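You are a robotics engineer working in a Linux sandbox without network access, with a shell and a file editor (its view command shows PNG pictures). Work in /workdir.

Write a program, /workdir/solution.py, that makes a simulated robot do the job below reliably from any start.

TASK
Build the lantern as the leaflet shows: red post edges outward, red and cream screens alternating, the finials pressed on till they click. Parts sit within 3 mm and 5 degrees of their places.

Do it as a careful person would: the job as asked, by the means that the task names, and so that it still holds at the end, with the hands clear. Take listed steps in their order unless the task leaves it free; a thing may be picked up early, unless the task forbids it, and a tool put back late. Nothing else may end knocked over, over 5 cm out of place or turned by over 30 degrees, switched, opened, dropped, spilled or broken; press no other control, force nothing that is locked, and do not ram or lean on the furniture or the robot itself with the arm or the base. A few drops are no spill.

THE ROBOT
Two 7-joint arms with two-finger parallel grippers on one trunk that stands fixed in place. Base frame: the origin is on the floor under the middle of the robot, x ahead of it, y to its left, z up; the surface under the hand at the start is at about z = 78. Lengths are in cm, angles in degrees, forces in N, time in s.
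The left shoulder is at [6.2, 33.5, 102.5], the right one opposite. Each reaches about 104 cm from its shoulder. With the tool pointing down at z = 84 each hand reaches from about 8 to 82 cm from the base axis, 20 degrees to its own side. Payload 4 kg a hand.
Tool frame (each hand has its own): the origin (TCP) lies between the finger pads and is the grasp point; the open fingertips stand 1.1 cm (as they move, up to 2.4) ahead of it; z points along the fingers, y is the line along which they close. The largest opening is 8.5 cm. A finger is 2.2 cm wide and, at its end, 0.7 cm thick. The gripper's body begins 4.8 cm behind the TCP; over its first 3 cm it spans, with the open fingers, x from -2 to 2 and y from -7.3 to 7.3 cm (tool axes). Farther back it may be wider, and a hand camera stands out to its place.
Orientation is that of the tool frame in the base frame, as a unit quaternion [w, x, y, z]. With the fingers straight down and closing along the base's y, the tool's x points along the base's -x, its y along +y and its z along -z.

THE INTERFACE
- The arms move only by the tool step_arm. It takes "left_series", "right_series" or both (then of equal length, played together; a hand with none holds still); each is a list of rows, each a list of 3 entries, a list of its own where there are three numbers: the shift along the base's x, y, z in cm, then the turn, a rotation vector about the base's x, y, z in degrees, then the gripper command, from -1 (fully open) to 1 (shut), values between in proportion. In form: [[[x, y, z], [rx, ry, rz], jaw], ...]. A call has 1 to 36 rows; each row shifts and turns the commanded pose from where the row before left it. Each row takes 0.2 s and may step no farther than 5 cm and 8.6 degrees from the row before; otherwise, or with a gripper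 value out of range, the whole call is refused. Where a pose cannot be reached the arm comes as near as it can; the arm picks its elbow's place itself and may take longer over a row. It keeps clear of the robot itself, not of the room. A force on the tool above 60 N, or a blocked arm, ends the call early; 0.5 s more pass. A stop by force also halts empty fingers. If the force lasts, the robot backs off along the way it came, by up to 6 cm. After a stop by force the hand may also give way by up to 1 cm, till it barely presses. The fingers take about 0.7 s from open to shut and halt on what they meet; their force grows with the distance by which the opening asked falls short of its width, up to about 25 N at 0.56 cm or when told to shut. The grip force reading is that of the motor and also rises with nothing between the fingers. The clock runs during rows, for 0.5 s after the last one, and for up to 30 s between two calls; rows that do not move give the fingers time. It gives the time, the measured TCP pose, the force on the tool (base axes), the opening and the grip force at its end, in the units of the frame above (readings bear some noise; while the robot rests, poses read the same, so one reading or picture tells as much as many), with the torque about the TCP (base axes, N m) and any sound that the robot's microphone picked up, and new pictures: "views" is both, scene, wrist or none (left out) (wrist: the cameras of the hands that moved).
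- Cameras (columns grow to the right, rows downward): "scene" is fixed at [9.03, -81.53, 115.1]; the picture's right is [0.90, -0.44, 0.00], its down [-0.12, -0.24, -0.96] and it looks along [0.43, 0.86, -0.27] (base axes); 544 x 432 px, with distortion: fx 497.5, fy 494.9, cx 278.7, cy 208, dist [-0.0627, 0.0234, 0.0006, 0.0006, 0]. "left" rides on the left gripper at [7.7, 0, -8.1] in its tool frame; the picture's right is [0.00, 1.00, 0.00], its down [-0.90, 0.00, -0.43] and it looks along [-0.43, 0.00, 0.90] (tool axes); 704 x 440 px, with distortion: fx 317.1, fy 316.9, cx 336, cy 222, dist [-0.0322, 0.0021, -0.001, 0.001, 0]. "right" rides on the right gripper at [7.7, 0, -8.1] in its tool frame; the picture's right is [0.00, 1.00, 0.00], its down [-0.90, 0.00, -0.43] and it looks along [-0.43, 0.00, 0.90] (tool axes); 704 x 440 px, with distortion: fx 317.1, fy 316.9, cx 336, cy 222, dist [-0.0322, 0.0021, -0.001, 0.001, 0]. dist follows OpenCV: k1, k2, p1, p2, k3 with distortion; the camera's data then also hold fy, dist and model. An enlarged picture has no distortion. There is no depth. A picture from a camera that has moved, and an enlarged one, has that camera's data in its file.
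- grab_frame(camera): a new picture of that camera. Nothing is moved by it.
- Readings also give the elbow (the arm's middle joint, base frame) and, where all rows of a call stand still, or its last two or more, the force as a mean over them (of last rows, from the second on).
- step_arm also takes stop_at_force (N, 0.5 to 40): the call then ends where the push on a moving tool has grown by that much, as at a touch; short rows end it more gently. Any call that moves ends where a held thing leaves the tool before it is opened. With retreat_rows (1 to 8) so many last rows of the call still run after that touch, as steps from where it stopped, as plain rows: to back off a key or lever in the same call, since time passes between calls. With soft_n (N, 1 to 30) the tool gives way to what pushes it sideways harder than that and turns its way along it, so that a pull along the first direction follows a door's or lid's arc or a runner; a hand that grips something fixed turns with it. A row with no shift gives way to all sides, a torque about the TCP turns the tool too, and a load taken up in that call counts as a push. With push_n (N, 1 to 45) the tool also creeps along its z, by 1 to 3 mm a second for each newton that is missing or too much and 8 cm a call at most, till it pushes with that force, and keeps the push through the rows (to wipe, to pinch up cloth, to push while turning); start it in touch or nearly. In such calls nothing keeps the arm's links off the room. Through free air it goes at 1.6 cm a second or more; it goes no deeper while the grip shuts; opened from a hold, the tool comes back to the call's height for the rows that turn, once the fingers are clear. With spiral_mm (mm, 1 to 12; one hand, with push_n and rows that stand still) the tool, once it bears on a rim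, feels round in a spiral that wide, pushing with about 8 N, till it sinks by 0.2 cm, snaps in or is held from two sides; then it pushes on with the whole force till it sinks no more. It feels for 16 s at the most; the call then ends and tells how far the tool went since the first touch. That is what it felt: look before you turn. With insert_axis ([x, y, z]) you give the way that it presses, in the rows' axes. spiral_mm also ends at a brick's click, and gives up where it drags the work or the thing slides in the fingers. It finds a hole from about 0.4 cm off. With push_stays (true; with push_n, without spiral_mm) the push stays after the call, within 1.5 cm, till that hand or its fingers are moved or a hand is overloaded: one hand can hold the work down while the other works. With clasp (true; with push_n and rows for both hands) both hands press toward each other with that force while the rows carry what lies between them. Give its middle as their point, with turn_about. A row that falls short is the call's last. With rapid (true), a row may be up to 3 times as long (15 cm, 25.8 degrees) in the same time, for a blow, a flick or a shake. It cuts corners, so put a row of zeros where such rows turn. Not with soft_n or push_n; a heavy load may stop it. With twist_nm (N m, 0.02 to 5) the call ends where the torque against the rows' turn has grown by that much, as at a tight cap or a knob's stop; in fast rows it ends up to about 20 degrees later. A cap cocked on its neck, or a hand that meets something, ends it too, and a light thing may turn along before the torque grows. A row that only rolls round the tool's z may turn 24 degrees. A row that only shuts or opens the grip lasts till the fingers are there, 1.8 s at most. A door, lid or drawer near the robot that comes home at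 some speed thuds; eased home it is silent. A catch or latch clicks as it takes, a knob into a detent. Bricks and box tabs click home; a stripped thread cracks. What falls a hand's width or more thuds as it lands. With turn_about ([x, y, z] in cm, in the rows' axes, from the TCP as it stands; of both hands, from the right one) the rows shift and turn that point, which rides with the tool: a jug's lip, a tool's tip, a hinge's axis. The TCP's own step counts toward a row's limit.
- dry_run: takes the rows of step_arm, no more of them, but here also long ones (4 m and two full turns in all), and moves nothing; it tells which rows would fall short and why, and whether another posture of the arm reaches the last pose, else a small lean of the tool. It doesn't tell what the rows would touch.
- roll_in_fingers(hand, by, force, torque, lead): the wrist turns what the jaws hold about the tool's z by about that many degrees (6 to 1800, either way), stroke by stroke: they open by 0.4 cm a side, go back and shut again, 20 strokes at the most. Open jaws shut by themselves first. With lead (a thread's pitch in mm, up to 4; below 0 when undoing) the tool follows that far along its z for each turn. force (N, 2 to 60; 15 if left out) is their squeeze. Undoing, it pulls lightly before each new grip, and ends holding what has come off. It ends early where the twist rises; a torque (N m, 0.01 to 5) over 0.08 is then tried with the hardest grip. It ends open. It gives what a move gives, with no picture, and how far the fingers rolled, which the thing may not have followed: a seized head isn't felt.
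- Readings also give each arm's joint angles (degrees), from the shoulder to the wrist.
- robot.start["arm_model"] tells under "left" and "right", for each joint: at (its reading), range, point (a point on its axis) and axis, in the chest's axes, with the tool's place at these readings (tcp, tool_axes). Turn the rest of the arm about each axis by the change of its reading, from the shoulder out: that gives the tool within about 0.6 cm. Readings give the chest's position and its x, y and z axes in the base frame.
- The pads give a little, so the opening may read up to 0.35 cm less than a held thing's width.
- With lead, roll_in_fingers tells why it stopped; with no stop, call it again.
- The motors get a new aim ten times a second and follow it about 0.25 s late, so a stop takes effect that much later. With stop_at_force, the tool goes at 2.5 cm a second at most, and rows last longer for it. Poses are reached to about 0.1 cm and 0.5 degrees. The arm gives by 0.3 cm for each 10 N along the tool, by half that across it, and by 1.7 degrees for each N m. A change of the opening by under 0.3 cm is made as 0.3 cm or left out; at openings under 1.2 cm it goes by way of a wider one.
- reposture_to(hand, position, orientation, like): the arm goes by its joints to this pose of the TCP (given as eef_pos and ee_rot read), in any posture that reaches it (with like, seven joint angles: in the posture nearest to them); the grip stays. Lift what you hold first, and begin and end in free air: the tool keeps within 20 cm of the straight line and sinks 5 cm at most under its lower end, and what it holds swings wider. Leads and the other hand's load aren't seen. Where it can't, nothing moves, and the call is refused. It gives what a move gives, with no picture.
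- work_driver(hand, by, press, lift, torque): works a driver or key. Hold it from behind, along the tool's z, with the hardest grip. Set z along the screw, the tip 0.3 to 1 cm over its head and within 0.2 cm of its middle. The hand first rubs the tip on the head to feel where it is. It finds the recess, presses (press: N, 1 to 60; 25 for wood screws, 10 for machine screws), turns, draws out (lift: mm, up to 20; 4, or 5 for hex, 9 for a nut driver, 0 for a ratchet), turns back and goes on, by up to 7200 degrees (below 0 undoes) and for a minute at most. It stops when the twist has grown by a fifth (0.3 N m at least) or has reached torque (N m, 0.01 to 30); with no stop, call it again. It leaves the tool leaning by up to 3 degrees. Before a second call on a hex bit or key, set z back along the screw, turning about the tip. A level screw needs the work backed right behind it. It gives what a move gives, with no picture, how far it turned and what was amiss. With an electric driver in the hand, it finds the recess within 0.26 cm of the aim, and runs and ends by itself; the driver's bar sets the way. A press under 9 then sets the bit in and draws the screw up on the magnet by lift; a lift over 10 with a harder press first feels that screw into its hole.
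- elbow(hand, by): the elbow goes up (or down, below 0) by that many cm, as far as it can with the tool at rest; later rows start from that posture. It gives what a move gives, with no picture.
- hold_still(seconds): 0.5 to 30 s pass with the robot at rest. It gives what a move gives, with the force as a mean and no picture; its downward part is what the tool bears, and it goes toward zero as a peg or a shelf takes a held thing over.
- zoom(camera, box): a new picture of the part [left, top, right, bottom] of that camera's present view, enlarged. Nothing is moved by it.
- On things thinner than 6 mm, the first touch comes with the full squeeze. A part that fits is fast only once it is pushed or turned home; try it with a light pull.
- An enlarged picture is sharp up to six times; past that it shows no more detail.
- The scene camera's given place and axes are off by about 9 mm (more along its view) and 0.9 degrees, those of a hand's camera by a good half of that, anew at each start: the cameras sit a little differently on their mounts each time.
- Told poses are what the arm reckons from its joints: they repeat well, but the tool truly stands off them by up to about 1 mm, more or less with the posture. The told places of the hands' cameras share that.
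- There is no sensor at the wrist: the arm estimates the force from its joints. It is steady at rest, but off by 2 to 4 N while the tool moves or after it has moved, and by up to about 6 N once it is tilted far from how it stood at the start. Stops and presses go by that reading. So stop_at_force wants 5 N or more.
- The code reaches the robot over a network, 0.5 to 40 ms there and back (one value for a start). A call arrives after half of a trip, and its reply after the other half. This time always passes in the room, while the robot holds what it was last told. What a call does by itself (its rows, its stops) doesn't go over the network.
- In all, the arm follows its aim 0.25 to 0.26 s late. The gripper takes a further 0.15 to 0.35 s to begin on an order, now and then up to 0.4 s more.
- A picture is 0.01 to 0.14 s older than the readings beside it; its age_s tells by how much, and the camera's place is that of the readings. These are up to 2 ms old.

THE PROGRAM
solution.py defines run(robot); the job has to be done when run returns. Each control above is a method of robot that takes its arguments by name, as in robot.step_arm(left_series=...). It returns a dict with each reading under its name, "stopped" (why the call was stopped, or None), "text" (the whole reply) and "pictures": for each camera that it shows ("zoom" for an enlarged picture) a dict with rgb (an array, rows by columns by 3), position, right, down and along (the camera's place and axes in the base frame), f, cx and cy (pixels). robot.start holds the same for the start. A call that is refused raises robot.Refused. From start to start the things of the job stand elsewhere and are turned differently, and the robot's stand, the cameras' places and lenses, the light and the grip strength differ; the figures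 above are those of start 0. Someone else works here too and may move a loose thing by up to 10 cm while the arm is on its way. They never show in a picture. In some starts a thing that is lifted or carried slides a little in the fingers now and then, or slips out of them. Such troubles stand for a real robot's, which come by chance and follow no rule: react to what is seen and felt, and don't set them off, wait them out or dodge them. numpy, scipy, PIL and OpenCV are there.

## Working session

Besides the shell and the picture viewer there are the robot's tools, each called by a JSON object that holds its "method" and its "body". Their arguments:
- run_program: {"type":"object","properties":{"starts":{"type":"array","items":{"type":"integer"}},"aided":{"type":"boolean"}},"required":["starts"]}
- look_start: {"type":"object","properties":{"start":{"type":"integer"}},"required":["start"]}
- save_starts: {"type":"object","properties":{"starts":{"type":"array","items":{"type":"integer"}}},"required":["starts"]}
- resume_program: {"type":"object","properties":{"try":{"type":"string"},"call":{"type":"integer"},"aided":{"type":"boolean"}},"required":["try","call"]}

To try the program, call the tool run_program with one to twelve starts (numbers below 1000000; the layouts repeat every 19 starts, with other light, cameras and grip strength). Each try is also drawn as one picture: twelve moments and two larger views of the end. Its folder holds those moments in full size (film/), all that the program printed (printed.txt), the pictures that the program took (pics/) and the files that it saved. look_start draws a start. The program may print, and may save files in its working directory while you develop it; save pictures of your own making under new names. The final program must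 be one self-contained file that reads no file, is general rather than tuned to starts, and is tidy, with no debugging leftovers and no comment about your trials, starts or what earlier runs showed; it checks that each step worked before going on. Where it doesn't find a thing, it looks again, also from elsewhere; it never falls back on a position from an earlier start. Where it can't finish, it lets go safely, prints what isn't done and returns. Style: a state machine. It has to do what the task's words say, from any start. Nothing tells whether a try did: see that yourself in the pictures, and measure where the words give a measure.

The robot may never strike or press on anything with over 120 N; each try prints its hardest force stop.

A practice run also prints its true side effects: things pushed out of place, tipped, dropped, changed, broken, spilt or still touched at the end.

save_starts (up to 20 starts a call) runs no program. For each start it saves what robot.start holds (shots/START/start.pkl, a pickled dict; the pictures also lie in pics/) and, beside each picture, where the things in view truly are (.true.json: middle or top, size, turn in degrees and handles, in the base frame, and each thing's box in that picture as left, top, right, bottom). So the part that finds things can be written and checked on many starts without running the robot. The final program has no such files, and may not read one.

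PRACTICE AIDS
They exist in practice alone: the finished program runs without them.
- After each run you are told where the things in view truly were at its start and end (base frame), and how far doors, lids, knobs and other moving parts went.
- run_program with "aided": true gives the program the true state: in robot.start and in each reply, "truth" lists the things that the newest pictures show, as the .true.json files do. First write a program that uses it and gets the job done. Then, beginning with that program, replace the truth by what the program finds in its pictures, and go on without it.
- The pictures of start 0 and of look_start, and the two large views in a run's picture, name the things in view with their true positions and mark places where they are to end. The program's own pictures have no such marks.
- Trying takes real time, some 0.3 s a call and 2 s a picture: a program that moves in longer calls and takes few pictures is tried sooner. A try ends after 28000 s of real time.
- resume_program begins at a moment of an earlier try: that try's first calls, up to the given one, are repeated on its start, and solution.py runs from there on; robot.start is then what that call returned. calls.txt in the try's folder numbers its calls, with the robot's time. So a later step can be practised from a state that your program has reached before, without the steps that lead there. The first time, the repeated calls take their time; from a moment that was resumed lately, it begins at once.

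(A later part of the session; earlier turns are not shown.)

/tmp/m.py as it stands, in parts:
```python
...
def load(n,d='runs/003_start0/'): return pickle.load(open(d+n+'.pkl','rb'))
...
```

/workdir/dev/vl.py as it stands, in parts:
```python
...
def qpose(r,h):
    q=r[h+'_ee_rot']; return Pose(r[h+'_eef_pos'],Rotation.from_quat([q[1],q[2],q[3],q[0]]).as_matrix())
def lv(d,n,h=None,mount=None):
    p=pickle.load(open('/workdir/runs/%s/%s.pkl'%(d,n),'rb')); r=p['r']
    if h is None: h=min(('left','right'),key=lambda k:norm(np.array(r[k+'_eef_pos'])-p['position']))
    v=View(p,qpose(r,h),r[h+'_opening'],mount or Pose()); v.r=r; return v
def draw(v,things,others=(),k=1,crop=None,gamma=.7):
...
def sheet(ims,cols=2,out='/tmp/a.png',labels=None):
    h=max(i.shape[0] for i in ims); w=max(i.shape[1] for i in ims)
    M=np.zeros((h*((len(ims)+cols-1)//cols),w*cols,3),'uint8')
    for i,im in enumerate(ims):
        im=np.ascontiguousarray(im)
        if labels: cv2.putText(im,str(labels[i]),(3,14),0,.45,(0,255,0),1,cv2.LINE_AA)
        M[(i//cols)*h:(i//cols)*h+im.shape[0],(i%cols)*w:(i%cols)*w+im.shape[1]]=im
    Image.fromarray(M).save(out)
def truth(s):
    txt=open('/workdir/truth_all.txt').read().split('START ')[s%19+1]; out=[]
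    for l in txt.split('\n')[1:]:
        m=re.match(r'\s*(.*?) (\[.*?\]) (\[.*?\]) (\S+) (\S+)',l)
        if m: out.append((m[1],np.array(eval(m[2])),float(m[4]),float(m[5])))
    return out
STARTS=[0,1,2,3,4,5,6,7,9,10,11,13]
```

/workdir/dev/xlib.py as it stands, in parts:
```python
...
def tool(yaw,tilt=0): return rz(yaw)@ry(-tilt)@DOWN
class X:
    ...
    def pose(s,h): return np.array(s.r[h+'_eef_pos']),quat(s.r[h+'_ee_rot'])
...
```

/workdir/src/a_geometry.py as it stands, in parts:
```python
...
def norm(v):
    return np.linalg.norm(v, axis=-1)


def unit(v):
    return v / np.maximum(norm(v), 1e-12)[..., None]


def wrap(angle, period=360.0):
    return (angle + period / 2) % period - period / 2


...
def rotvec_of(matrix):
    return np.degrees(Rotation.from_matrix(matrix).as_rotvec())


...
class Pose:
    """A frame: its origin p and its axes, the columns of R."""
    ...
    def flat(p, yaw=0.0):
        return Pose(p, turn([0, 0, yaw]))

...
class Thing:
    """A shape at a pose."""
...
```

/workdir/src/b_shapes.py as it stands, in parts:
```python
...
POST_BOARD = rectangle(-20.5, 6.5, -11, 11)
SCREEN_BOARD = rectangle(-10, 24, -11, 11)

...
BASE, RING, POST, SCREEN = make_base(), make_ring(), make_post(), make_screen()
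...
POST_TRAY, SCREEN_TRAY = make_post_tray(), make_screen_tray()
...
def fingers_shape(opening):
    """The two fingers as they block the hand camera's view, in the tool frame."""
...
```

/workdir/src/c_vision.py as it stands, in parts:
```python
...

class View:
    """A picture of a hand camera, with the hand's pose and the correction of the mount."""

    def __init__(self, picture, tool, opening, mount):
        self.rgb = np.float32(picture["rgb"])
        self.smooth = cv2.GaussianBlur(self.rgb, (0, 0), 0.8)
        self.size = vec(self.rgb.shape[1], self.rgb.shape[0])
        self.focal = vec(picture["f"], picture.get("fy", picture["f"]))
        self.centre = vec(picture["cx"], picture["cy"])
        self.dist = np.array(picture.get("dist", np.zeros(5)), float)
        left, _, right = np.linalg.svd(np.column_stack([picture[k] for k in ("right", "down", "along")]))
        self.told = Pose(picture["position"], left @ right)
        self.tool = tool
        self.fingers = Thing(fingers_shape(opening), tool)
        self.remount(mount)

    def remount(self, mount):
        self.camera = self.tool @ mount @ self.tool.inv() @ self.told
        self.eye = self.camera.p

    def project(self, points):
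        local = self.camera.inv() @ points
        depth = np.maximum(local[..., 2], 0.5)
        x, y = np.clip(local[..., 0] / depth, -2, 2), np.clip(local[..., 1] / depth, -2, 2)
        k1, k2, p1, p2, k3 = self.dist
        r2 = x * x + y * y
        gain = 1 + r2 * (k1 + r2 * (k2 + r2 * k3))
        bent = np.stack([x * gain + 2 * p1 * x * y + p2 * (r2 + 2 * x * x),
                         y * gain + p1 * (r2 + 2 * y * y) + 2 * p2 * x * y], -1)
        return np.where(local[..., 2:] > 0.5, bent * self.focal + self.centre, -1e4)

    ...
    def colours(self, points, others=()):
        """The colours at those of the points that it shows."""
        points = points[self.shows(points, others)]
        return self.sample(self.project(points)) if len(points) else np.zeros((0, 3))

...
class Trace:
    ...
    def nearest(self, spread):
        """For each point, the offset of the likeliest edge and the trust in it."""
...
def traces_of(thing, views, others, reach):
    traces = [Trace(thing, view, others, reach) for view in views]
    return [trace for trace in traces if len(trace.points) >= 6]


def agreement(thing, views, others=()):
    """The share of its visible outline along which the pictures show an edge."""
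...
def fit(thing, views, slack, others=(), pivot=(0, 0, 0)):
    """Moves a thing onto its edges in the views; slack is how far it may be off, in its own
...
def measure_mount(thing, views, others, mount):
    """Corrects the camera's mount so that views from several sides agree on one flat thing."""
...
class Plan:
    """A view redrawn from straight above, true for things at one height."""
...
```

View /tmp/a.png

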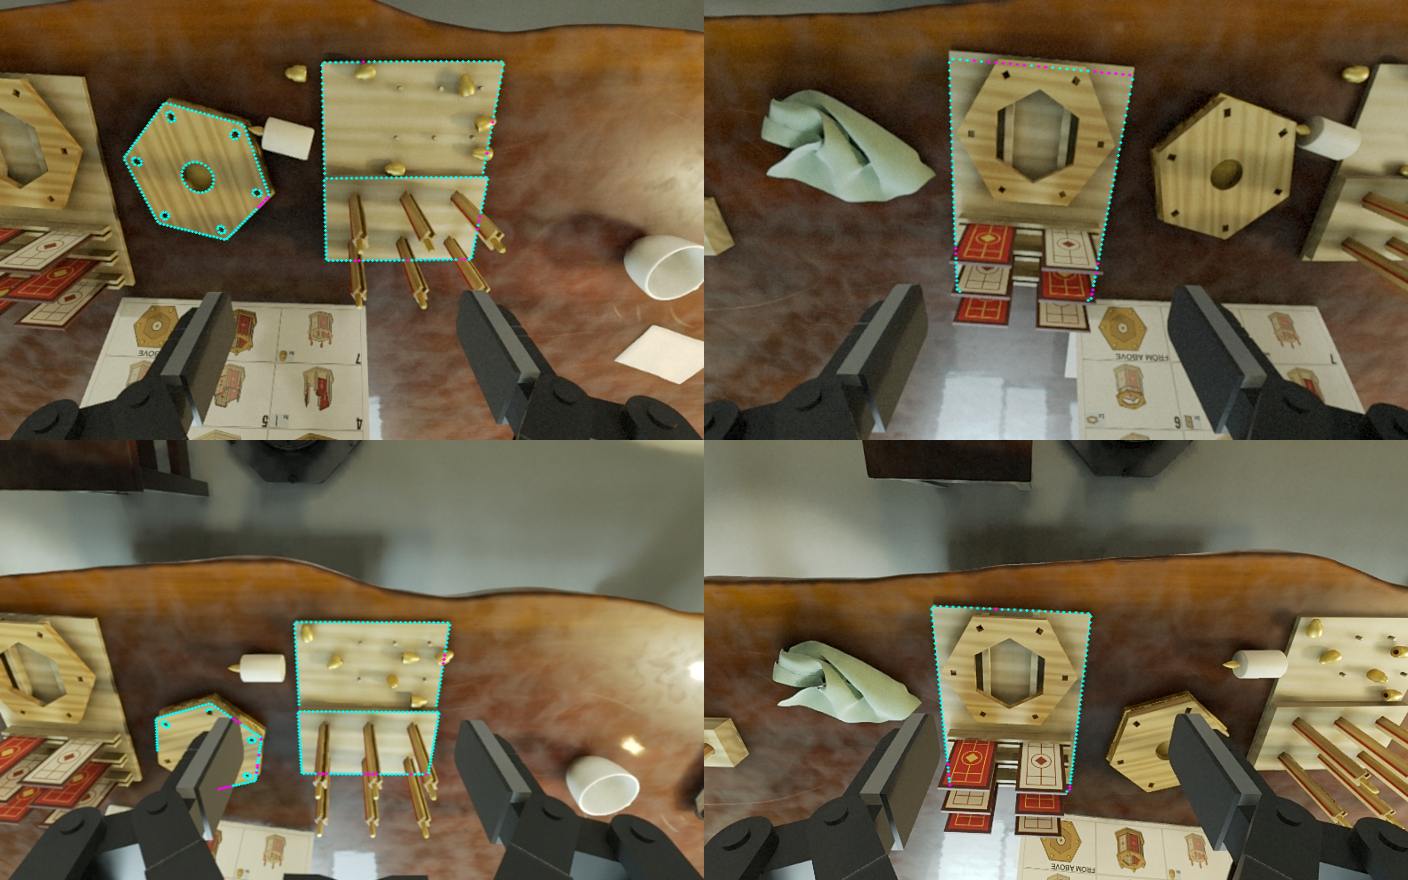

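```bash
cd /workdir && sed -i 's/SCREEN_BOARD = rectangle(-10, 24, -11, 11)/SCREEN_BOARD = rectangle(-9, 24, -11, 11)/' src/b_shapes.py && cat >> dev/vl.py <<'EOF'
def edge_resid(thing,views,others=()):
    """mean outward (right of edge direction seen from local +z) residual per straight edge, cm"""
    out={}
    E=np.array(thing.shape.edges)
    for tr in traces_of(thing,views,others,.3):
        off,w=tr.nearest(max(1.2,.1*tr.scale)); loc=thing.pose.inv()@tr.points
        for p,o,ww,rate in zip(loc,off,w,tr.rates):
            if ww<.5: continue
            d=E[:,1]-E[:,0]; t=np.clip(((p-E[:,0])*d).sum(1)/(d*d).sum(1),0,1); dist=norm(E[:,0]+t[:,None]*d-p); k=dist.argmin()
            if dist[k]>1e-3: continue
            n=unit(np.cross(d[k],UP))
            if norm(n)<.5: n=vec(0,1,0)
            g=rate@(thing.pose.R@n)
            if abs(g)>.4*tr.scale: out.setdefault(k,[]).append(o/g)
    return out
EOF
cat > /tmp/t2.py <<'EOF'
exec(open('/workdir/dev/vl.py').read())
import time
ims=[]; RES={}; RES2={}; M={}
for s in STARTS:
    d='008_start%d'%s; T=truth(s)
    V=[lv(d,'cR%d'%i,'right') for i in range(5)]; t0=time.time()
    g=[t for t in T if 'ring' in t[0]][0]
    ring=Thing(RING,Pose.flat([*g[1][:2],80],g[2]))
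    ring,m=measure_mount(ring,V,[],Pose())
    piv=vec(7.7,0,-8.1)
    print(s,'ring',(ring.pose.p-g[1])[:2],'%.2f'%wrap(ring.pose.yaw-g[2]),m@piv-piv,rotvec_of(m.R),[round(agreement(ring,[v]),2) for v in V],'%.1fs'%(time.time()-t0))
    M[s]=m
    per=[ (fit(ring,[v],[.1,.1,.1,.02,.02,.5])[0].pose.p-ring.pose.p) for v in V+[lv(d,'cR4z','right',m),lv(d,'sR','right',m)]]
    print('     per view',np.round(per,2).tolist())
    for k,v in edge_resid(ring,V).items(): RES.setdefault(k,[]).extend(v)
    tray,q=fit(Thing(SCREEN_TRAY,Pose.flat([*g[1][:2],78],g[2]+90)),V,[.03,.03,.01,.02,.02,.3],[ring])
    for k,v in edge_resid(tray,V,[ring]).items(): RES2.setdefault(k,[]).extend(v)
print({k:round(np.median(v),3) for k,v in sorted(RES.items())})
print({k:round(np.median(v),3) for k,v in sorted(RES2.items())})
pickle.dump({s:(m.p,m.R) for s,m in M.items()},open('/tmp/mR.pkl','wb'))
a=lv('008_start0','sL','left'); b=lv('008_start0','sLz','left')
p=pickle.load(open('runs/008_start0/sLz.pkl','rb')); print({k:v for k,v in p.items() if k not in('rgb','r')},p['rgb'].shape)
p=pickle.load(open('runs/008_start0/finz.pkl','rb')); print({k:v for k,v in p.items() if k not in('rgb','r')},p['rgb'].shape)
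p=pickle.load(open('runs/008_start0/fin.pkl','rb')); print({k:v for k,v in p.items() if k not in('rgb','r')},p['rgb'].shape)
EOF
python3 /tmp/t2.py
```

```text
0 ring [ 0.033 -0.08 ] 0.14 [-0.409 -0.225  0.58 ] [ 0.055  0.102 -0.002] [0.91, 0.86, 0.82, 0.89, 0.83] 0.1s
     per view [[0.01, 0.01, -0.01], [0.0, 0.04, 0.03], [0.0, -0.01, -0.0], [0.02, -0.03, 0.02], [-0.03, 0.0, -0.01], [-0.06, -0.02, 0.01], [0.01, 0.06, -0.02]]
1 ring [0.044 0.113] -0.22 [ 0.075  0.178 -0.753] [-0.581  0.029 -0.274] [0.88, 0.84, 0.87, 0.89, 0.85] 0.1s
     per view [[0.01, 0.02, 0.01], [-0.02, 0.05, 0.01], [-0.01, -0.01, -0.01], [0.03, -0.03, 0.02], [-0.02, -0.02, -0.04], [-0.04, -0.02, -0.02], [0.0, 0.07, -0.0]]
2 ring [-0.011  0.063] -0.09 [-0.378  0.429  0.071] [-0.612 -0.097 -0.221] [0.9, 0.76, 0.83, 0.92, 0.83] 0.1s
     per view [[-0.01, -0.01, -0.01], [-0.01, 0.08, 0.04], [0.02, 0.02, 0.01], [0.02, -0.01, 0.04], [-0.02, 0.02, -0.01], [-0.02, 0.01, 0.01], [-0.03, -0.06, -0.02]]
3 ring [ 0.055 -0.057] 0.73 [-0.21   0.124  0.248] [-0.117 -0.016 -0.098] [0.89, 0.88, 0.86, 0.91, 0.82] 0.1s
     per view [[0.01, -0.0, 0.01], [-0.01, 0.04, 0.04], [0.02, 0.02, -0.01], [-0.01, -0.02, 0.02], [-0.02, -0.01, -0.02], [-0.04, -0.02, -0.01], [0.03, -0.04, -0.01]]
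4 ring [0.093 0.094] 0.70 [-0.199  0.224  0.137] [-0.372 -0.28  -0.186] [0.89, 0.85, 0.82, 0.9, 0.84] 0.1s
     per view [[0.0, 0.0, 0.01], [0.0, 0.05, 0.03], [0.02, -0.0, -0.02], [0.01, -0.02, 0.01], [-0.06, -0.01, -0.02], [-0.08, -0.02, 0.0], [0.01, -0.01, -0.01]]
5 ring [ 0.037 -0.091] -0.29 [-0.119 -0.142  0.487] [-0.199  0.127 -0.12 ] [0.87, 0.79, 0.88, 0.9, 0.83] 0.1s
     per view [[0.02, 0.01, 0.0], [-0.01, 0.05, 0.02], [0.01, 0.01, 0.0], [0.01, -0.04, 0.02], [-0.03, -0.01, -0.02], [-0.05, -0.04, 0.0], [0.01, 0.04, -0.01]]
6 ring [-0.087 -0.01 ] 0.93 [ 0.642  0.208 -0.508] [-0.382  0.087 -0.156] [0.85, 0.74, 0.81, 0.86, 0.81] 0.1s
     per view [[0.01, 0.0, 0.01], [-0.01, 0.06, 0.02], [0.01, -0.01, -0.02], [0.01, -0.02, 0.01], [-0.03, 0.0, -0.02], [-0.06, 0.0, -0.0], [0.06, -0.06, -0.01]]
7 ring [0.019 0.023] 0.74 [-0.101  0.254  0.202] [0.362 0.056 0.03 ] [0.95, 0.84, 0.87, 0.92, 0.87] 0.1s
     per view [[0.01, -0.02, -0.0], [0.02, 0.06, 0.02], [0.01, -0.0, -0.0], [-0.0, -0.03, 0.03], [-0.03, 0.01, -0.03], [-0.06, -0.01, -0.0], [0.02, -0.01, -0.03]]
9 ring [-0.175 -0.029] 0.63 [ 0.574  0.242 -1.013] [-0.02   0.198 -0.048] [0.92, 0.85, 0.86, 0.9, 0.84] 0.1s
     per view [[0.01, -0.0, -0.01], [0.02, 0.03, 0.03], [-0.0, 0.0, -0.0], [0.01, -0.03, 0.01], [-0.03, 0.01, -0.04], [-0.05, -0.0, -0.03], [-0.0, -0.04, -0.02]]
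10 ring [ 0.059 -0.077] -0.06 [-0.416 -0.406 -0.002] [ 0.287 -0.115  0.185] [0.93, 0.9, 0.88, 0.92, 0.85] 0.1s
     per view [[-0.0, 0.01, -0.01], [0.0, 0.03, 0.03], [0.01, -0.02, -0.0], [0.02, -0.02, 0.02], [-0.03, 0.01, -0.03], [-0.06, -0.01, -0.0], [-0.04, -0.01, -0.01]]
11 ring [-0.138 -0.018] 0.53 [-0.214 -0.405  0.411] [-0.342 -0.019 -0.11 ] [0.9, 0.9, 0.91, 0.91, 0.85] 0.1s
     per view [[-0.0, 0.01, -0.02], [0.01, 0.04, 0.02], [-0.02, -0.01, 0.04], [0.04, -0.02, 0.01], [-0.03, -0.01, -0.03], [-0.05, -0.02, -0.0], [-0.01, -0.04, -0.0]]
13 ring [0.076 0.061] -0.04 [-0.084  0.419 -0.315] [-0.151 -0.1   -0.267] [0.89, 0.89, 0.85, 0.92, 0.84] 0.1s
     per view [[0.01, -0.0, -0.01], [-0.0, -0.0, 0.01], [-0.03, 0.03, -0.0], [0.01, -0.0, 0.02], [-0.01, -0.02, -0.02], [-0.03, -0.03, 0.01], [-0.03, 0.06, -0.02]]
{np.int64(0): np.float64(-0.007), np.int64(1): np.float64(0.002), np.int64(2): np.float64(-0.004), np.int64(3): np.float64(-0.0), np.int64(4): np.float64(0.022), np.int64(5): np.float64(-0.006), np.int64(6): np.float64(0.026), np.int64(7): np.float64(0.016), np.int64(8): np.float64(-0.007), np.int64(9): np.float64(-0.012), np.int64(10): np.float64(-0.025), np.int64(11): np.float64(-0.113), np.int64(12): np.float64(-0.069), np.int64(13): np.float64(-0.058), np.int64(14): np.float64(-0.02), np.int64(15): np.float64(-0.038), np.int64(16): np.float64(-0.064), np.int64(17): np.float64(-0.058), np.int64(18): np.float64(-0.051), np.int64(19): np.float64(-0.045), np.int64(20): np.float64(-0.048), np.int64(21): np.float64(-0.056), np.int64(22): np.float64(-0.055), np.int64(23): np.float64(-0.056), np.int64(24): np.float64(-0.042), np.int64(25): np.float64(-0.054), np.int64(26): np.float64(-0.052), np.int64(27): np.float64(-0.038), np.int64(28): np.float64(-0.048), np.int64(29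): np.float64(-0.087), np.int64(30): np.float64(-0.057), np.int64(31): np.float64(-0.034), np.int64(32): np.float64(-0.066), np.int64(33): np.float64(-0.088), np.int64(34): np.float64(-0.044), np.int64(35): np.float64(-0.029)}
{np.int64(0): np.float64(-0.003), np.int64(1): np.float64(-0.175), np.int64(2): np.float64(-0.005), np.int64(3): np.float64(-0.008)}
{'position': array([ 32.41,  16.01, 121.21]), 'right': array([0.001, 1.   , 0.   ]), 'down': array([ 0.903, -0.001,  0.43 ]), 'along': array([ 0.43 , -0.   , -0.903]), 'f': 299.6, 'cx': 336.3, 'cy': 221.7, 'age_s': 0.025} (442, 704, 3)
{'position': array([ 35.21,  24.08, 113.34]), 'right': array([0.003, 1.   , 0.002]), 'down': array([ 0.996, -0.003,  0.095]), 'along': array([ 0.095,  0.001, -0.996]), 'f': 672.1, 'cx': 354.8, 'cy': 217.0, 'age_s': 0.047} (442, 704, 3)
{'position': array([ 35.26,  24.17, 113.37]), 'right': array([0.003, 1.   , 0.001]), 'down': array([ 0.996, -0.003,  0.095]), 'along': array([ 0.095,  0.001, -0.996]), 'f': 317.1, 'cx': 336.0, 'cy': 222.0, 'fy': 316.9, 'dist': array([-0.032,  0.002, -0.001,  0.001,  0.   ]), 'model': 'radial', 'age_s': 0.033} (440, 704, 3)
```

```bash
cd /workdir && cat > /tmp/t3.py <<'EOF'
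exec(open('/workdir/dev/vl.py').read())
for s in STARTS[:8]:
    d='008_start%d'%s
    st=pickle.load(open('shots/%d/start.pkl'%s,'rb'))
    for h,names in (('left',['fin','finz','cand','candz']),('right',['cR4','cR4z'])):
        v0=View(st['pictures'][h],qpose(st,h),8.5,Pose()); mount=v0.tool.inv()@v0.told
        print(s,h,[ (n,((lv(d,n,h).told@mount.inv()).p-lv(d,n,h).tool.p).round(2).tolist()) for n in names], lv(d,names[0],h).tool.p)
EOF
python3 /tmp/t3.py; head -20 runs/008_start0/calls.txt | cut -c1-150
```

```text
0 left [('fin', [0.01, -0.02, 0.03]), ('finz', [-0.03, -0.1, 0.0]), ('cand', [-0.01, -0.03, -0.01]), ('candz', [-0.01, -0.0, -0.02])] [ 39.54  24.16 103.01]
0 right [('cR4', [0.08, -0.17, -0.0]), ('cR4z', [0.08, -0.16, -0.01])] [ 37.74 -27.82  98.68]
1 left [('fin', [-0.0, -0.0, -0.0]), ('finz', [-0.01, -0.01, 0.0]), ('cand', [-0.01, 0.02, 0.0]), ('candz', [0.0, 0.02, 0.05])] [ 46.56  19.73 102.96]
1 right [('cR4', [-0.18, 0.06, -0.07]), ('cR4z', [-0.18, 0.05, -0.07])] [ 42.72 -33.27  98.6 ]
2 left [('fin', [-0.02, -0.01, -0.03]), ('finz', [-0.03, -0.02, -0.01]), ('cand', [-0.0, -0.04, -0.0]), ('candz', [-0.0, -0.03, -0.0])] [ 39.5   24.29 102.97]
2 right [('cR4', [-0.04, 0.15, -0.03]), ('cR4z', [-0.03, 0.16, -0.03])] [ 36.87 -25.96  98.63]
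3 left [('fin', [0.01, 0.0, 0.03]), ('finz', [0.01, -0.03, 0.04]), ('cand', [0.01, 0.01, 0.0]), ('candz', [0.01, 0.03, -0.0])] [ 39.43  24.18 102.97]
3 right [('cR4', [0.05, -0.15, 0.02]), ('cR4z', [0.04, -0.14, 0.01])] [ 37.7  -29.2   98.62]
4 left [('fin', [-0.01, -0.03, 0.04]), ('finz', [-0.01, -0.04, 0.05]), ('cand', [-0.0, -0.03, 0.03]), ('candz', [0.0, -0.02, 0.03])] [ 39.5   24.09 102.97]
4 right [('cR4', [0.11, 0.09, 0.04]), ('cR4z', [0.12, 0.09, 0.04])] [ 37.72 -25.5   98.54]
5 left [('fin', [-0.04, 0.01, 0.04]), ('finz', [-0.05, -0.01, 0.05]), ('cand', [-0.02, -0.02, 0.02]), ('candz', [-0.03, -0.0, 0.03])] [ 39.52  24.09 102.94]
5 right [('cR4', [0.09, -0.14, -0.02]), ('cR4z', [0.09, -0.14, -0.02])] [ 37.26 -28.07  98.54]
6 left [('fin', [-0.05, -0.01, -0.0]), ('finz', [-0.06, -0.01, 0.01]), ('cand', [-0.03, -0.01, -0.02]), ('candz', [-0.04, -0.02, -0.04])] [ 34.45  19.1  102.94]
6 right [('cR4', [-0.15, 0.01, -0.01]), ('cR4z', [-0.15, 0.01, -0.01])] [ 31.92 -34.22  98.64]
7 left [('fin', [-0.06, -0.0, 0.03]), ('finz', [-0.06, -0.02, 0.03]), ('cand', [-0.04, 0.01, 0.0]), ('candz', [-0.03, 0.01, 0.01])] [ 41.81  25.11 102.95]
7 right [('cR4', [0.01, -0.08, 0.01]), ('cR4z', [0.01, -0.08, 0.01])] [ 37.18 -28.18  98.55]
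1 0.0 s grab_frame
2 1.4 s step_arm
3 2.7 s step_arm
4 2.7 s grab_frame
5 2.9 s grab_frame
6 3.0 s zoom
7 4.7 s step_arm
8 4.7 s grab_frame
9 4.9 s zoom
10 6.6 s step_arm
11 6.6 s grab_frame
12 6.7 s zoom
13 10.8 s step_arm
14 12.2 s step_arm
15 13.1 s step_arm
16 13.1 s grab_frame
17 16.0 s step_arm
18 16.9 s step_arm
19 16.9 s grab_frame
20 19.7 s step_arm
```

```bash
cd /workdir && cat > /tmp/t3.py <<'EOF'
exec(open('/workdir/dev/vl.py').read())
MP=vec(7.7,0,-8.1)
for s in STARTS[:6]:
    d='008_start%d'%s
    st=pickle.load(open('shots/%d/start.pkl'%s,'rb'))
    for h,names in (('left',['sL','fin','cand']),('right',['sR','cR0','cR1','cR2','cR3','cR4'])):
        V=[View(st['pictures'][h],qpose(st,h),8.5,Pose())]+[lv(d,n,h) for n in names]
        print(s,h,[(v.told.p-v.tool@MP).round(2).tolist() for v in V])
        if s<2: print('      rot',[rotvec_of(v.tool.R.T@v.told.R).round(2).tolist() for v in V])
EOF
python3 /tmp/t3.py; python3 - <<'EOF'
import pickle
s=pickle.load(open('/workdir/shots/0/start.pkl','rb')); print(s['text'][:1500])
EOF
```

```text
0 left [[0.13, 0.03, 0.14], [0.15, 0.01, 0.15], [0.18, -0.0, 0.11], [0.16, 0.0, 0.11]]
      rot [[-19.96, -19.96, 88.45], [-19.98, -19.87, 88.44], [-20.03, -19.92, 88.4], [-19.94, -19.87, 88.49]]
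0 right [[0.06, -0.09, -0.02], [0.07, -0.06, -0.01], [0.06, -0.09, -0.04], [0.05, -0.11, -0.07], [0.04, -0.08, -0.07], [0.1, -0.11, -0.06], [0.06, -0.09, -0.06]]
      rot [[-19.99, -19.93, 88.49], [-19.9, -19.98, 88.45], [-19.99, -19.92, 88.45], [-19.93, -20.07, 88.44], [-20.08, -20.07, 88.4], [-20.11, -19.96, 88.54], [-20.03, -20.1, 88.43]]
1 left [[-0.11, -0.08, 0.09], [-0.1, -0.09, 0.1], [-0.07, -0.1, 0.12], [-0.09, -0.07, 0.12]]
      rot [[-20.0, -20.01, 88.35], [-20.0, -19.91, 88.35], [-20.06, -19.92, 88.3], [-20.03, -19.89, 88.38]]
1 right [[-0.07, 0.02, -0.01], [-0.09, 0.03, 0.02], [-0.03, 0.07, -0.02], [-0.08, 0.05, -0.02], [-0.12, 0.0, 0.01], [-0.08, 0.04, -0.03], [-0.12, 0.04, -0.05]]
      rot [[-20.03, -19.96, 88.32], [-20.03, -19.97, 88.31], [-20.02, -19.98, 88.33], [-19.99, -20.03, 88.32], [-19.89, -19.97, 88.36], [-20.0, -19.99, 88.28], [-19.93, -19.93, 88.3]]
2 left [[-0.08, 0.08, 0.1], [-0.09, 0.08, 0.12], [-0.05, 0.07, 0.1], [-0.07, 0.04, 0.11]]
2 right [[0.03, 0.1, -0.0], [0.02, 0.08, -0.0], [0.02, 0.06, -0.01], [-0.01, 0.08, -0.05], [-0.0, 0.09, -0.04], [0.0, 0.09, -0.0], [-0.01, 0.06, -0.07]]
3 left [[0.08, 0.0, 0.11], [0.13, -0.03, 0.09], [0.15, -0.0, 0.11], [0.12, 0.01, 0.1]]
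3 right [[0.05, -0.04, -0.03], [0.03, -0.08, -0.01], [0.01, -0.07, 0.01], [0.02, -0.09, 0.02], [0.03, -0.06, -0.02], [0.01, -0.06, 0.01], [0.02, -0.09, -0.03]]
4 left [[0.02, 0.16, 0.1], [0.06, 0.14, 0.14], [0.05, 0.14, 0.12], [0.04, 0.14, 0.12]]
4 right [[0.1, 0.05, -0.05], [0.11, 0.05, -0.01], [0.07, 0.08, -0.03], [0.1, 0.03, -0.05], [0.1, 0.04, -0.08], [0.09, 0.05, -0.05], [0.06, 0.04, -0.06]]
5 left [[0.12, 0.02, 0.12], [0.13, -0.01, 0.11], [0.12, 0.03, 0.11], [0.13, -0.01, 0.13]]
5 right [[0.07, -0.08, 0.03], [0.06, -0.05, -0.0], [0.07, -0.06, -0.01], [0.02, -0.06, -0.02], [0.0, -0.04, 0.0], [0.04, -0.05, 0.0], [0.04, -0.07, -0.03]]
clock: 0.0
left_eef_pos: [45.05, 9.24, 110.89]
left_ee_rot: [0.0, 0.0, 1.0, 0.0]
left_wrist_force: [0.0, 0.0, 0.0]
left_wrist_torque: [0.0, 0.0, 0.0]
left_opening: 8.51
left_gripper_force: 0.0
left_joint angles: [17.2, 21.4, -22.0, 70.0, 7.9, 90.0, 142.2]
left_elbow: [20.59, 29.12, 141.71]
right_eef_pos: [39.69, -23.27, 112.41]
right_ee_rot: [0.001, 0.0, 1.0, 0.0]
right_wrist_force: [0.0, 0.0, 0.0]
right_wrist_torque: [0.0, 0.0, 0.0]
right_opening: 8.51
right_gripper_force: 0.0
right_joint angles: [-42.4, 18.1, -79.1, 85.5, 17.8, 90.8, 144.2]
right_elbow: [14.51, -42.19, 142.69]
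chest position: [-0.01, 0.01, 102.5]
chest axes: [[1.0, -0.0002, 0.0], [0.0002, 1.0, 0.0], [0.0, 0.0, 1.0]]
```

```bash
cd /workdir && cat > /tmp/t2.py <<'EOF'
exec(open('/workdir/dev/vl.py').read())
MP=vec(7.7,0,-8.1)
RES={}
for mode in (0,1):
  E=[];PV=[]
  for s in STARTS:
    d='008_start%d'%s; T=truth(s)
    V=[lv(d,n,'right') for n in ['cR%d'%i for i in range(5)]+['sR']]
    if mode:
        for v in V: v.told=Pose(v.tool@MP,v.told.R); v.remount(Pose())
    g=[t for t in T if 'ring' in t[0]][0]
    ring=Thing(RING,Pose.flat([*g[1][:2],80],g[2]))
    ring,m=measure_mount(ring,V,[],Pose())
    E.append([*(ring.pose.p-g[1])[:2],wrap(ring.pose.yaw-g[2])])
    PV.append([ (fit(ring,[v],[.1,.1,.1,.02,.02,.5])[0].pose.p-ring.pose.p) for v in V])
  print(mode,np.mean(E,0),np.std(E,0),'\n',np.mean(PV,0),np.std(PV,0).mean(0))
EOF
python3 /tmp/t2.py
```

```text
0 [ 0.001 -0.     0.279] [0.083 0.068 0.335] 
 [[ 0.007  0.003 -0.001]
 [ 0.001  0.043  0.026]
 [ 0.003  0.002 -0.002]
 [ 0.016 -0.023  0.02 ]
 [-0.027 -0.003 -0.023]
 [-0.001  0.002 -0.01 ]] [0.011 0.012 0.01 ]
1 [0.003 0.008 0.188] [0.047 0.041 0.381] 
 [[ 0.009 -0.002 -0.007]
 [ 0.003  0.036  0.029]
 [ 0.004  0.005 -0.006]
 [ 0.005 -0.016  0.02 ]
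 [-0.019 -0.006 -0.015]
 [-0.     0.001 -0.013]] [0.012 0.012 0.011]
```

```bash
cd /workdir && python3 - <<'EOF'
import re
s=open('src/c_vision.py').read()
old=s[s.index('class View:'):s.index('    def project(self')]
new='''class View:
    """A picture of a hand camera, with the hand's pose and the correction of the mount."""

    def __init__(self, picture, tool, opening, lens, mount):
        self.rgb = np.float32(picture["rgb"])
        self.smooth = cv2.GaussianBlur(self.rgb, (0, 0), 0.8)
        self.size = vec(self.rgb.shape[1], self.rgb.shape[0])
        self.focal = vec(picture["f"], picture.get("fy", picture["f"]))
        self.centre = vec(picture["cx"], picture["cy"]) - HALF
        self.dist = np.array(picture.get("dist", np.zeros(5)), float)
        left, _, right = np.linalg.svd(np.column_stack([picture[k] for k in ("right", "down", "along")]))
        self.told = Pose(tool @ lens, left @ right)
        self.tool = tool
        self.fingers = Thing(fingers_shape(opening), tool)
        self.remount(mount)

    def remount(self, mount):
        self.camera = self.tool @ mount @ self.tool.inv() @ self.told
        self.eye = self.camera.p

'''
open('src/c_vision.py','w').write('HALF=0\n'+s.replace(old,new))
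s=open('dev/vl.py').read().replace("r[h+'_opening'],mount or Pose())","r[h+'_opening'],vec(7.7,0,-8.1),mount or Pose())")
open('dev/vl.py','w').write(s)
EOF
cat > /tmp/t2.py <<'EOF'
exec(open('/workdir/dev/vl.py').read())
for HALF in (0,.5):
  D=[];D2=[]
  for s in STARTS:
    d='008_start%d'%s; T=truth(s)
    g=[t for t in T if 'ring' in t[0]][0]
    a,b=lv(d,'cR4','right'),lv(d,'cR4z','right')
    ring=fit(Thing(RING,Pose.flat([*g[1][:2],80],g[2])),[a],[.5,.5,.5,.5,.5,1])[0]
    r2=fit(ring,[b],[.1,.1,.1,.02,.02,.5])[0]
    D.append(a.project(r2.middle)-a.project(ring.middle))
    a,b=lv(d,'fin','left'),lv(d,'finz','left')
    P=np.mean([t[1] for t in T if 'post' in t[0]],0); py=[t[2] for t in T if 'post' in t[0]][0]+90
    t1=fit(Thing(POST_TRAY,Pose.flat([*P[:2],78],py)),[a],[.5,.5,.5,.5,.5,1])[0]
    t2=fit(t1,[b],[.1,.1,.1,.02,.02,.5])[0]
    c=vec(-13,0,.8)
    D2.append(a.project(t2.pose@c)-a.project(t1.pose@c))
  print(HALF,np.mean(D,0),np.std(D,0),np.mean(D2,0),np.std(D2,0))
EOF
python3 /tmp/t2.py
```

```text
0 [0.171 0.278] [0.133 0.058] [0.387 0.472] [0.129 0.131]
0.5 [-0.06   0.047] [0.133 0.059] [0.127 0.218] [0.129 0.131]
```

```bash
cd /workdir && sed -i '1d; s/ - HALF/ - 0.5/' src/c_vision.py && cat > /tmp/t4.py <<'EOF'
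exec(open('/workdir/dev/vl.py').read())
V=[lv('004_start0','hover%d'%i,'left') for i in range(6)]
base,m=measure_mount(Thing(BASE,Pose.flat([44.6,-2.9,80.7],13)),V,[],Pose())
piv=vec(7.7,0,-8.1); print(base.pose.p,base.pose.yaw,m@piv-piv,rotvec_of(m.R),[round(agreement(base,[v]),2) for v in V])
pickle.dump((m.p,m.R),open('/tmp/mL0.pkl','wb'))
ims=[]
v=lv('003_start0','post_top','left',m)
t,q=fit(Thing(POST,Pose.flat([48,18.1,80.5],-90)),[v],[.3,.3,.1,.3,.3,3],pivot=(0,0,12)); print(t.pose.p,t.pose.yaw,q); ims.append(draw(v,[t],k=1))
v=lv('003_start0','post_obl','left',m)
t,q=fit(Thing(POST,Pose.flat([48,18.1,80.5],-90)),[v],[.3,.3,.1,.3,.3,3],pivot=(0,0,12)); print(t.pose.p,t.pose.yaw,q); ims.append(draw(v,[t],k=1))
for i in range(6):
    a=lv('004_start0','hover%d'%i,'left',m); z=lv('004_start0','hoverz%d'%i,'left',m)
    best=None
    for sgn in (1,-1):
        nom=Pose([0,.09*sgn,11.5],np.column_stack([[0,sgn,0],np.cross([0,0,-1],[0,sgn,0]),[0,0,-1]]))
        t,q=fit(Thing(POST,a.tool@nom),[a,z],[.05,.25,.3,1.5,.3,1],pivot=(0,0,10.5))
        loc=a.tool.inv()@t.pose
        print(i,sgn,'q %.2f'%q,loc.p,loc@vec(0,0,11.5),rotvec_of(nom.R.T@loc.R))
        if best is None or q>best[1]: best=(t,q)
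    b,q=fit(base,[a,z],[.2,.2,.02,.02,.02,1],[best[0]]); print('    base',b.pose.p,b.pose.yaw,q)
    if i in(1,3): ims+=[draw(a,[best[0],b],[best[0]],k=2,crop=(a.tool@vec(0,0,3),704,442)),draw(z,[best[0],b],[best[0]])]
sheet(ims)
EOF
python3 /tmp/t4.py
```

```text
[44.603 -2.902 80.7  ] 13.390140044937034 [ 0.23  -0.306 -0.005] [-0.041  0.119  0.522] [0.9, 0.86, 0.76, 0.77, 0.65, 0.7]
[48.077 18.014 80.515] -89.76289894104532 0.7606890797615051
[47.932 17.944 80.536] -90.91024032198858 0.8140793442726135
0 1 q 0.68 [ 0.211  0.178 11.192] [ 0.037  0.095 -0.307] [ 0.868 -0.412 -0.265]
0 -1 q 0.83 [ 0.02  -0.088 11.467] [ 0.026 -0.17  -0.033] [ 0.029  0.406 -0.819]
    base [44.652 -2.938 80.709] 13.442227723927486 0.9348254799842834
1 1 q 0.89 [ 0.043  0.059 11.431] [ 0.099  0.136 -0.068] [-0.278  0.381 -0.362]
1 -1 q 0.78 [ 0.103 -0.209 11.523] [ 0.097 -0.117  0.024] [-0.033 -0.46   0.157]
    base [44.558 -2.916 80.714] 13.134209924235774 0.879882276058197
2 1 q 0.69 [ 0.179  0.187 11.297] [ 0.083  0.102 -0.202] [ 0.479 -0.421 -0.295]
2 -1 q 0.86 [ 0.059 -0.094 11.576] [-0.003 -0.166  0.076] [-0.31   0.358 -0.786]
    base [44.665 -2.878 80.71 ] 13.61316852402256 0.8103506565093994
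3 1 q 0.90 [ 0.081  0.072 11.419] [ 0.091  0.137 -0.081] [-0.05   0.323  0.3  ]
3 -1 q 0.79 [ 0.087 -0.194 11.34 ] [ 0.003 -0.126 -0.159] [-0.42  -0.334  0.503]
    base [44.548 -2.895 80.707] 13.156156996822821 0.8272170424461365
4 1 q 0.67 [ 0.112  0.079 11.711] [0.184 0.071 0.211] [-0.359 -0.041 -0.465]
4 -1 q 0.83 [-0.113 -0.203 11.505] [-0.03  -0.162  0.006] [ 0.415 -0.206 -0.638]
    base [44.634 -2.855 80.708] 13.833942752864939 0.6885328888893127
5 1 q 0.90 [-0.01   0.14  11.436] [ 0.015  0.126 -0.064] [-0.126 -0.069 -0.282]
5 -1 q 0.83 [-0.023 -0.126 11.359] [-0.    -0.12  -0.141] [ 0.112 -0.029  0.193]
    base [44.573 -2.854 80.707] 13.29495212167091 0.7525386214256287
```

View /tmp/a.png

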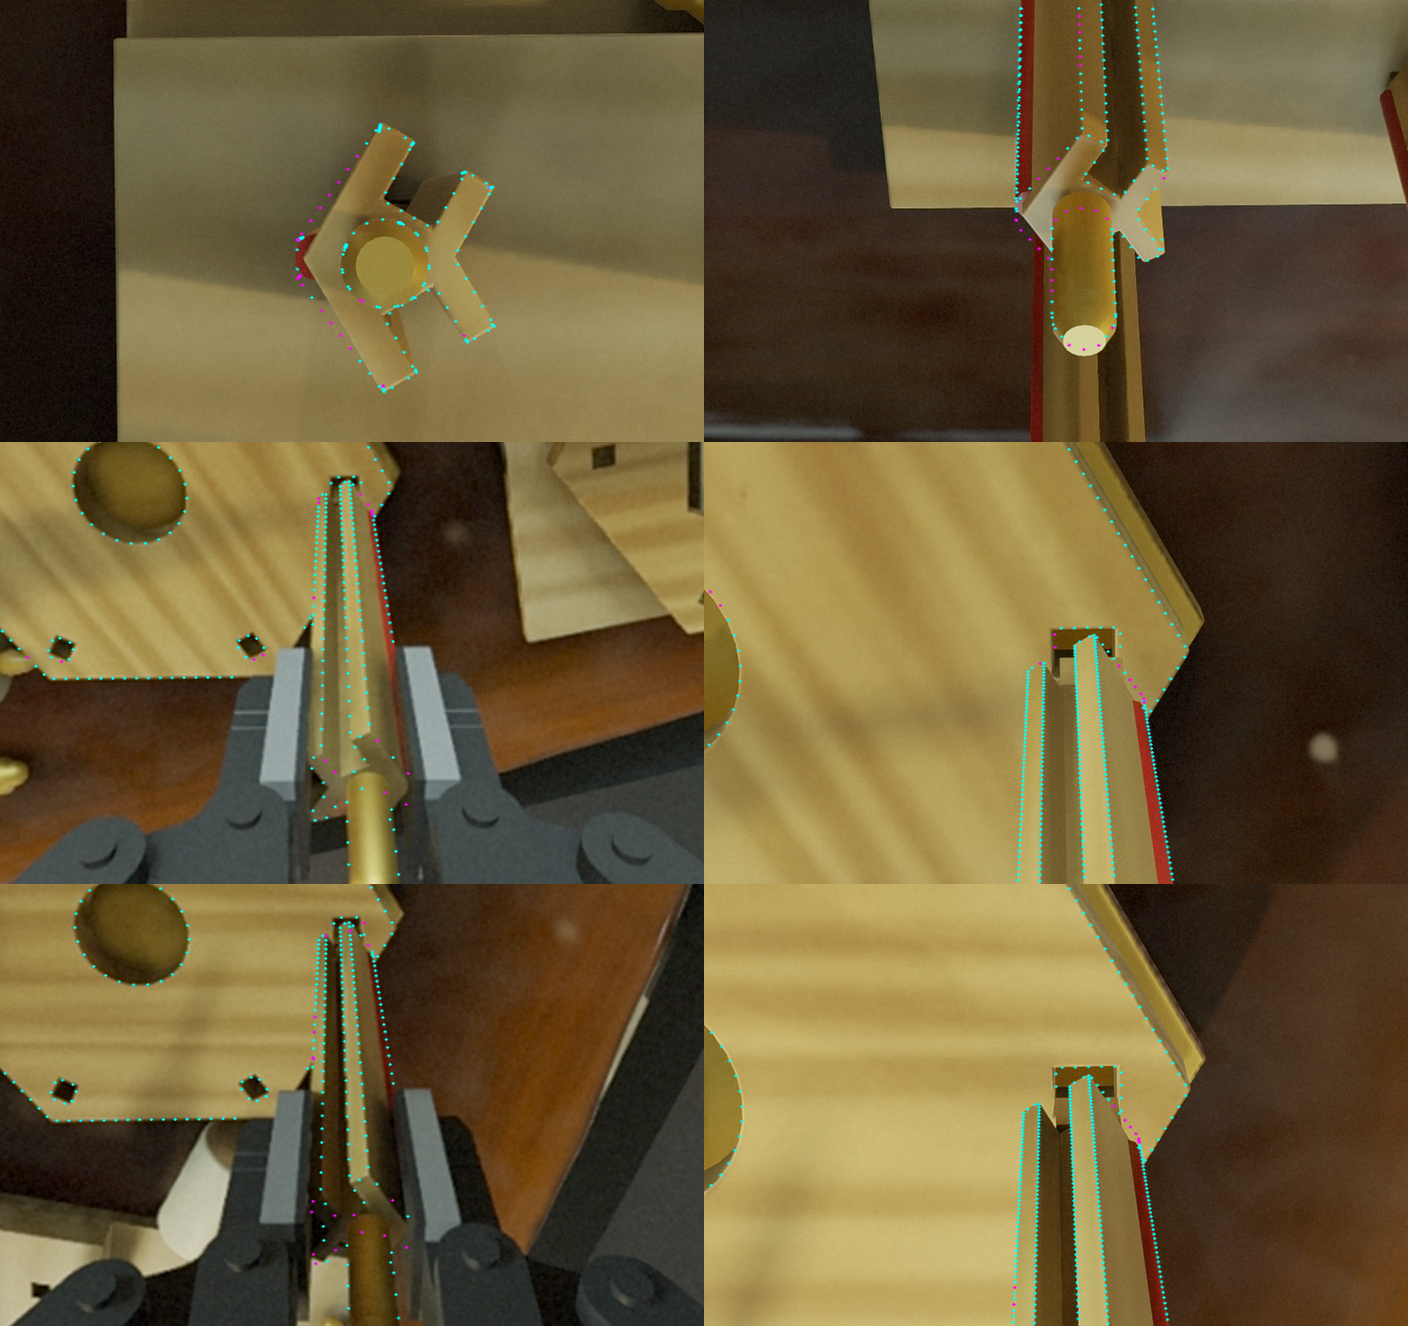

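```bash
cd /workdir && cat > /tmp/t5.py <<'EOF'
exec(open('/workdir/dev/vl.py').read())
ims=[]
for s in (0,5,9):
    d='008_start%d'%s; T=truth(s)
    P=np.mean([t[1] for t in T if 'post' in t[0]],0); py=[t[2] for t in T if 'post' in t[0]][0]+90
    v=lv(d,'fin','left')
    t1=fit(Thing(POST_TRAY,Pose.flat([*P[:2],78],py)),[v],[.5,.5,.5,.5,.5,1])[0]
    g=np.array([[x,y,.8] for x in np.linspace(-19,-8,12) for y in np.linspace(-10,10,20)])
    wood=np.median(v.colours(t1.pose@g),0); print(s,wood)
    pl=Plan(v,79.3,(P[0]-26,P[1]-30),(P[0]+4,P[1]+16),.1)
    c=np.log((pl.rgb+6)/(wood+6))
    a=c[...,0]-c[...,1]; b=c[...,1]-c[...,2]
    g8=lambda x,lo,hi:cv2.applyColorMap(np.uint8(np.clip((x-lo)/(hi-lo),0,1)*255),cv2.COLORMAP_TURBO)[...,::-1]
    ims+=[np.uint8(pl.rgb),g8(a,-.1,.5),g8(b,-.3,.9)]
sheet(ims,3)
EOF
python3 /tmp/t5.py
```

```text
0 [161.158 144.366  83.251]
5 [154.128 129.278  69.921]
9 [130.21  114.172  64.302]
```

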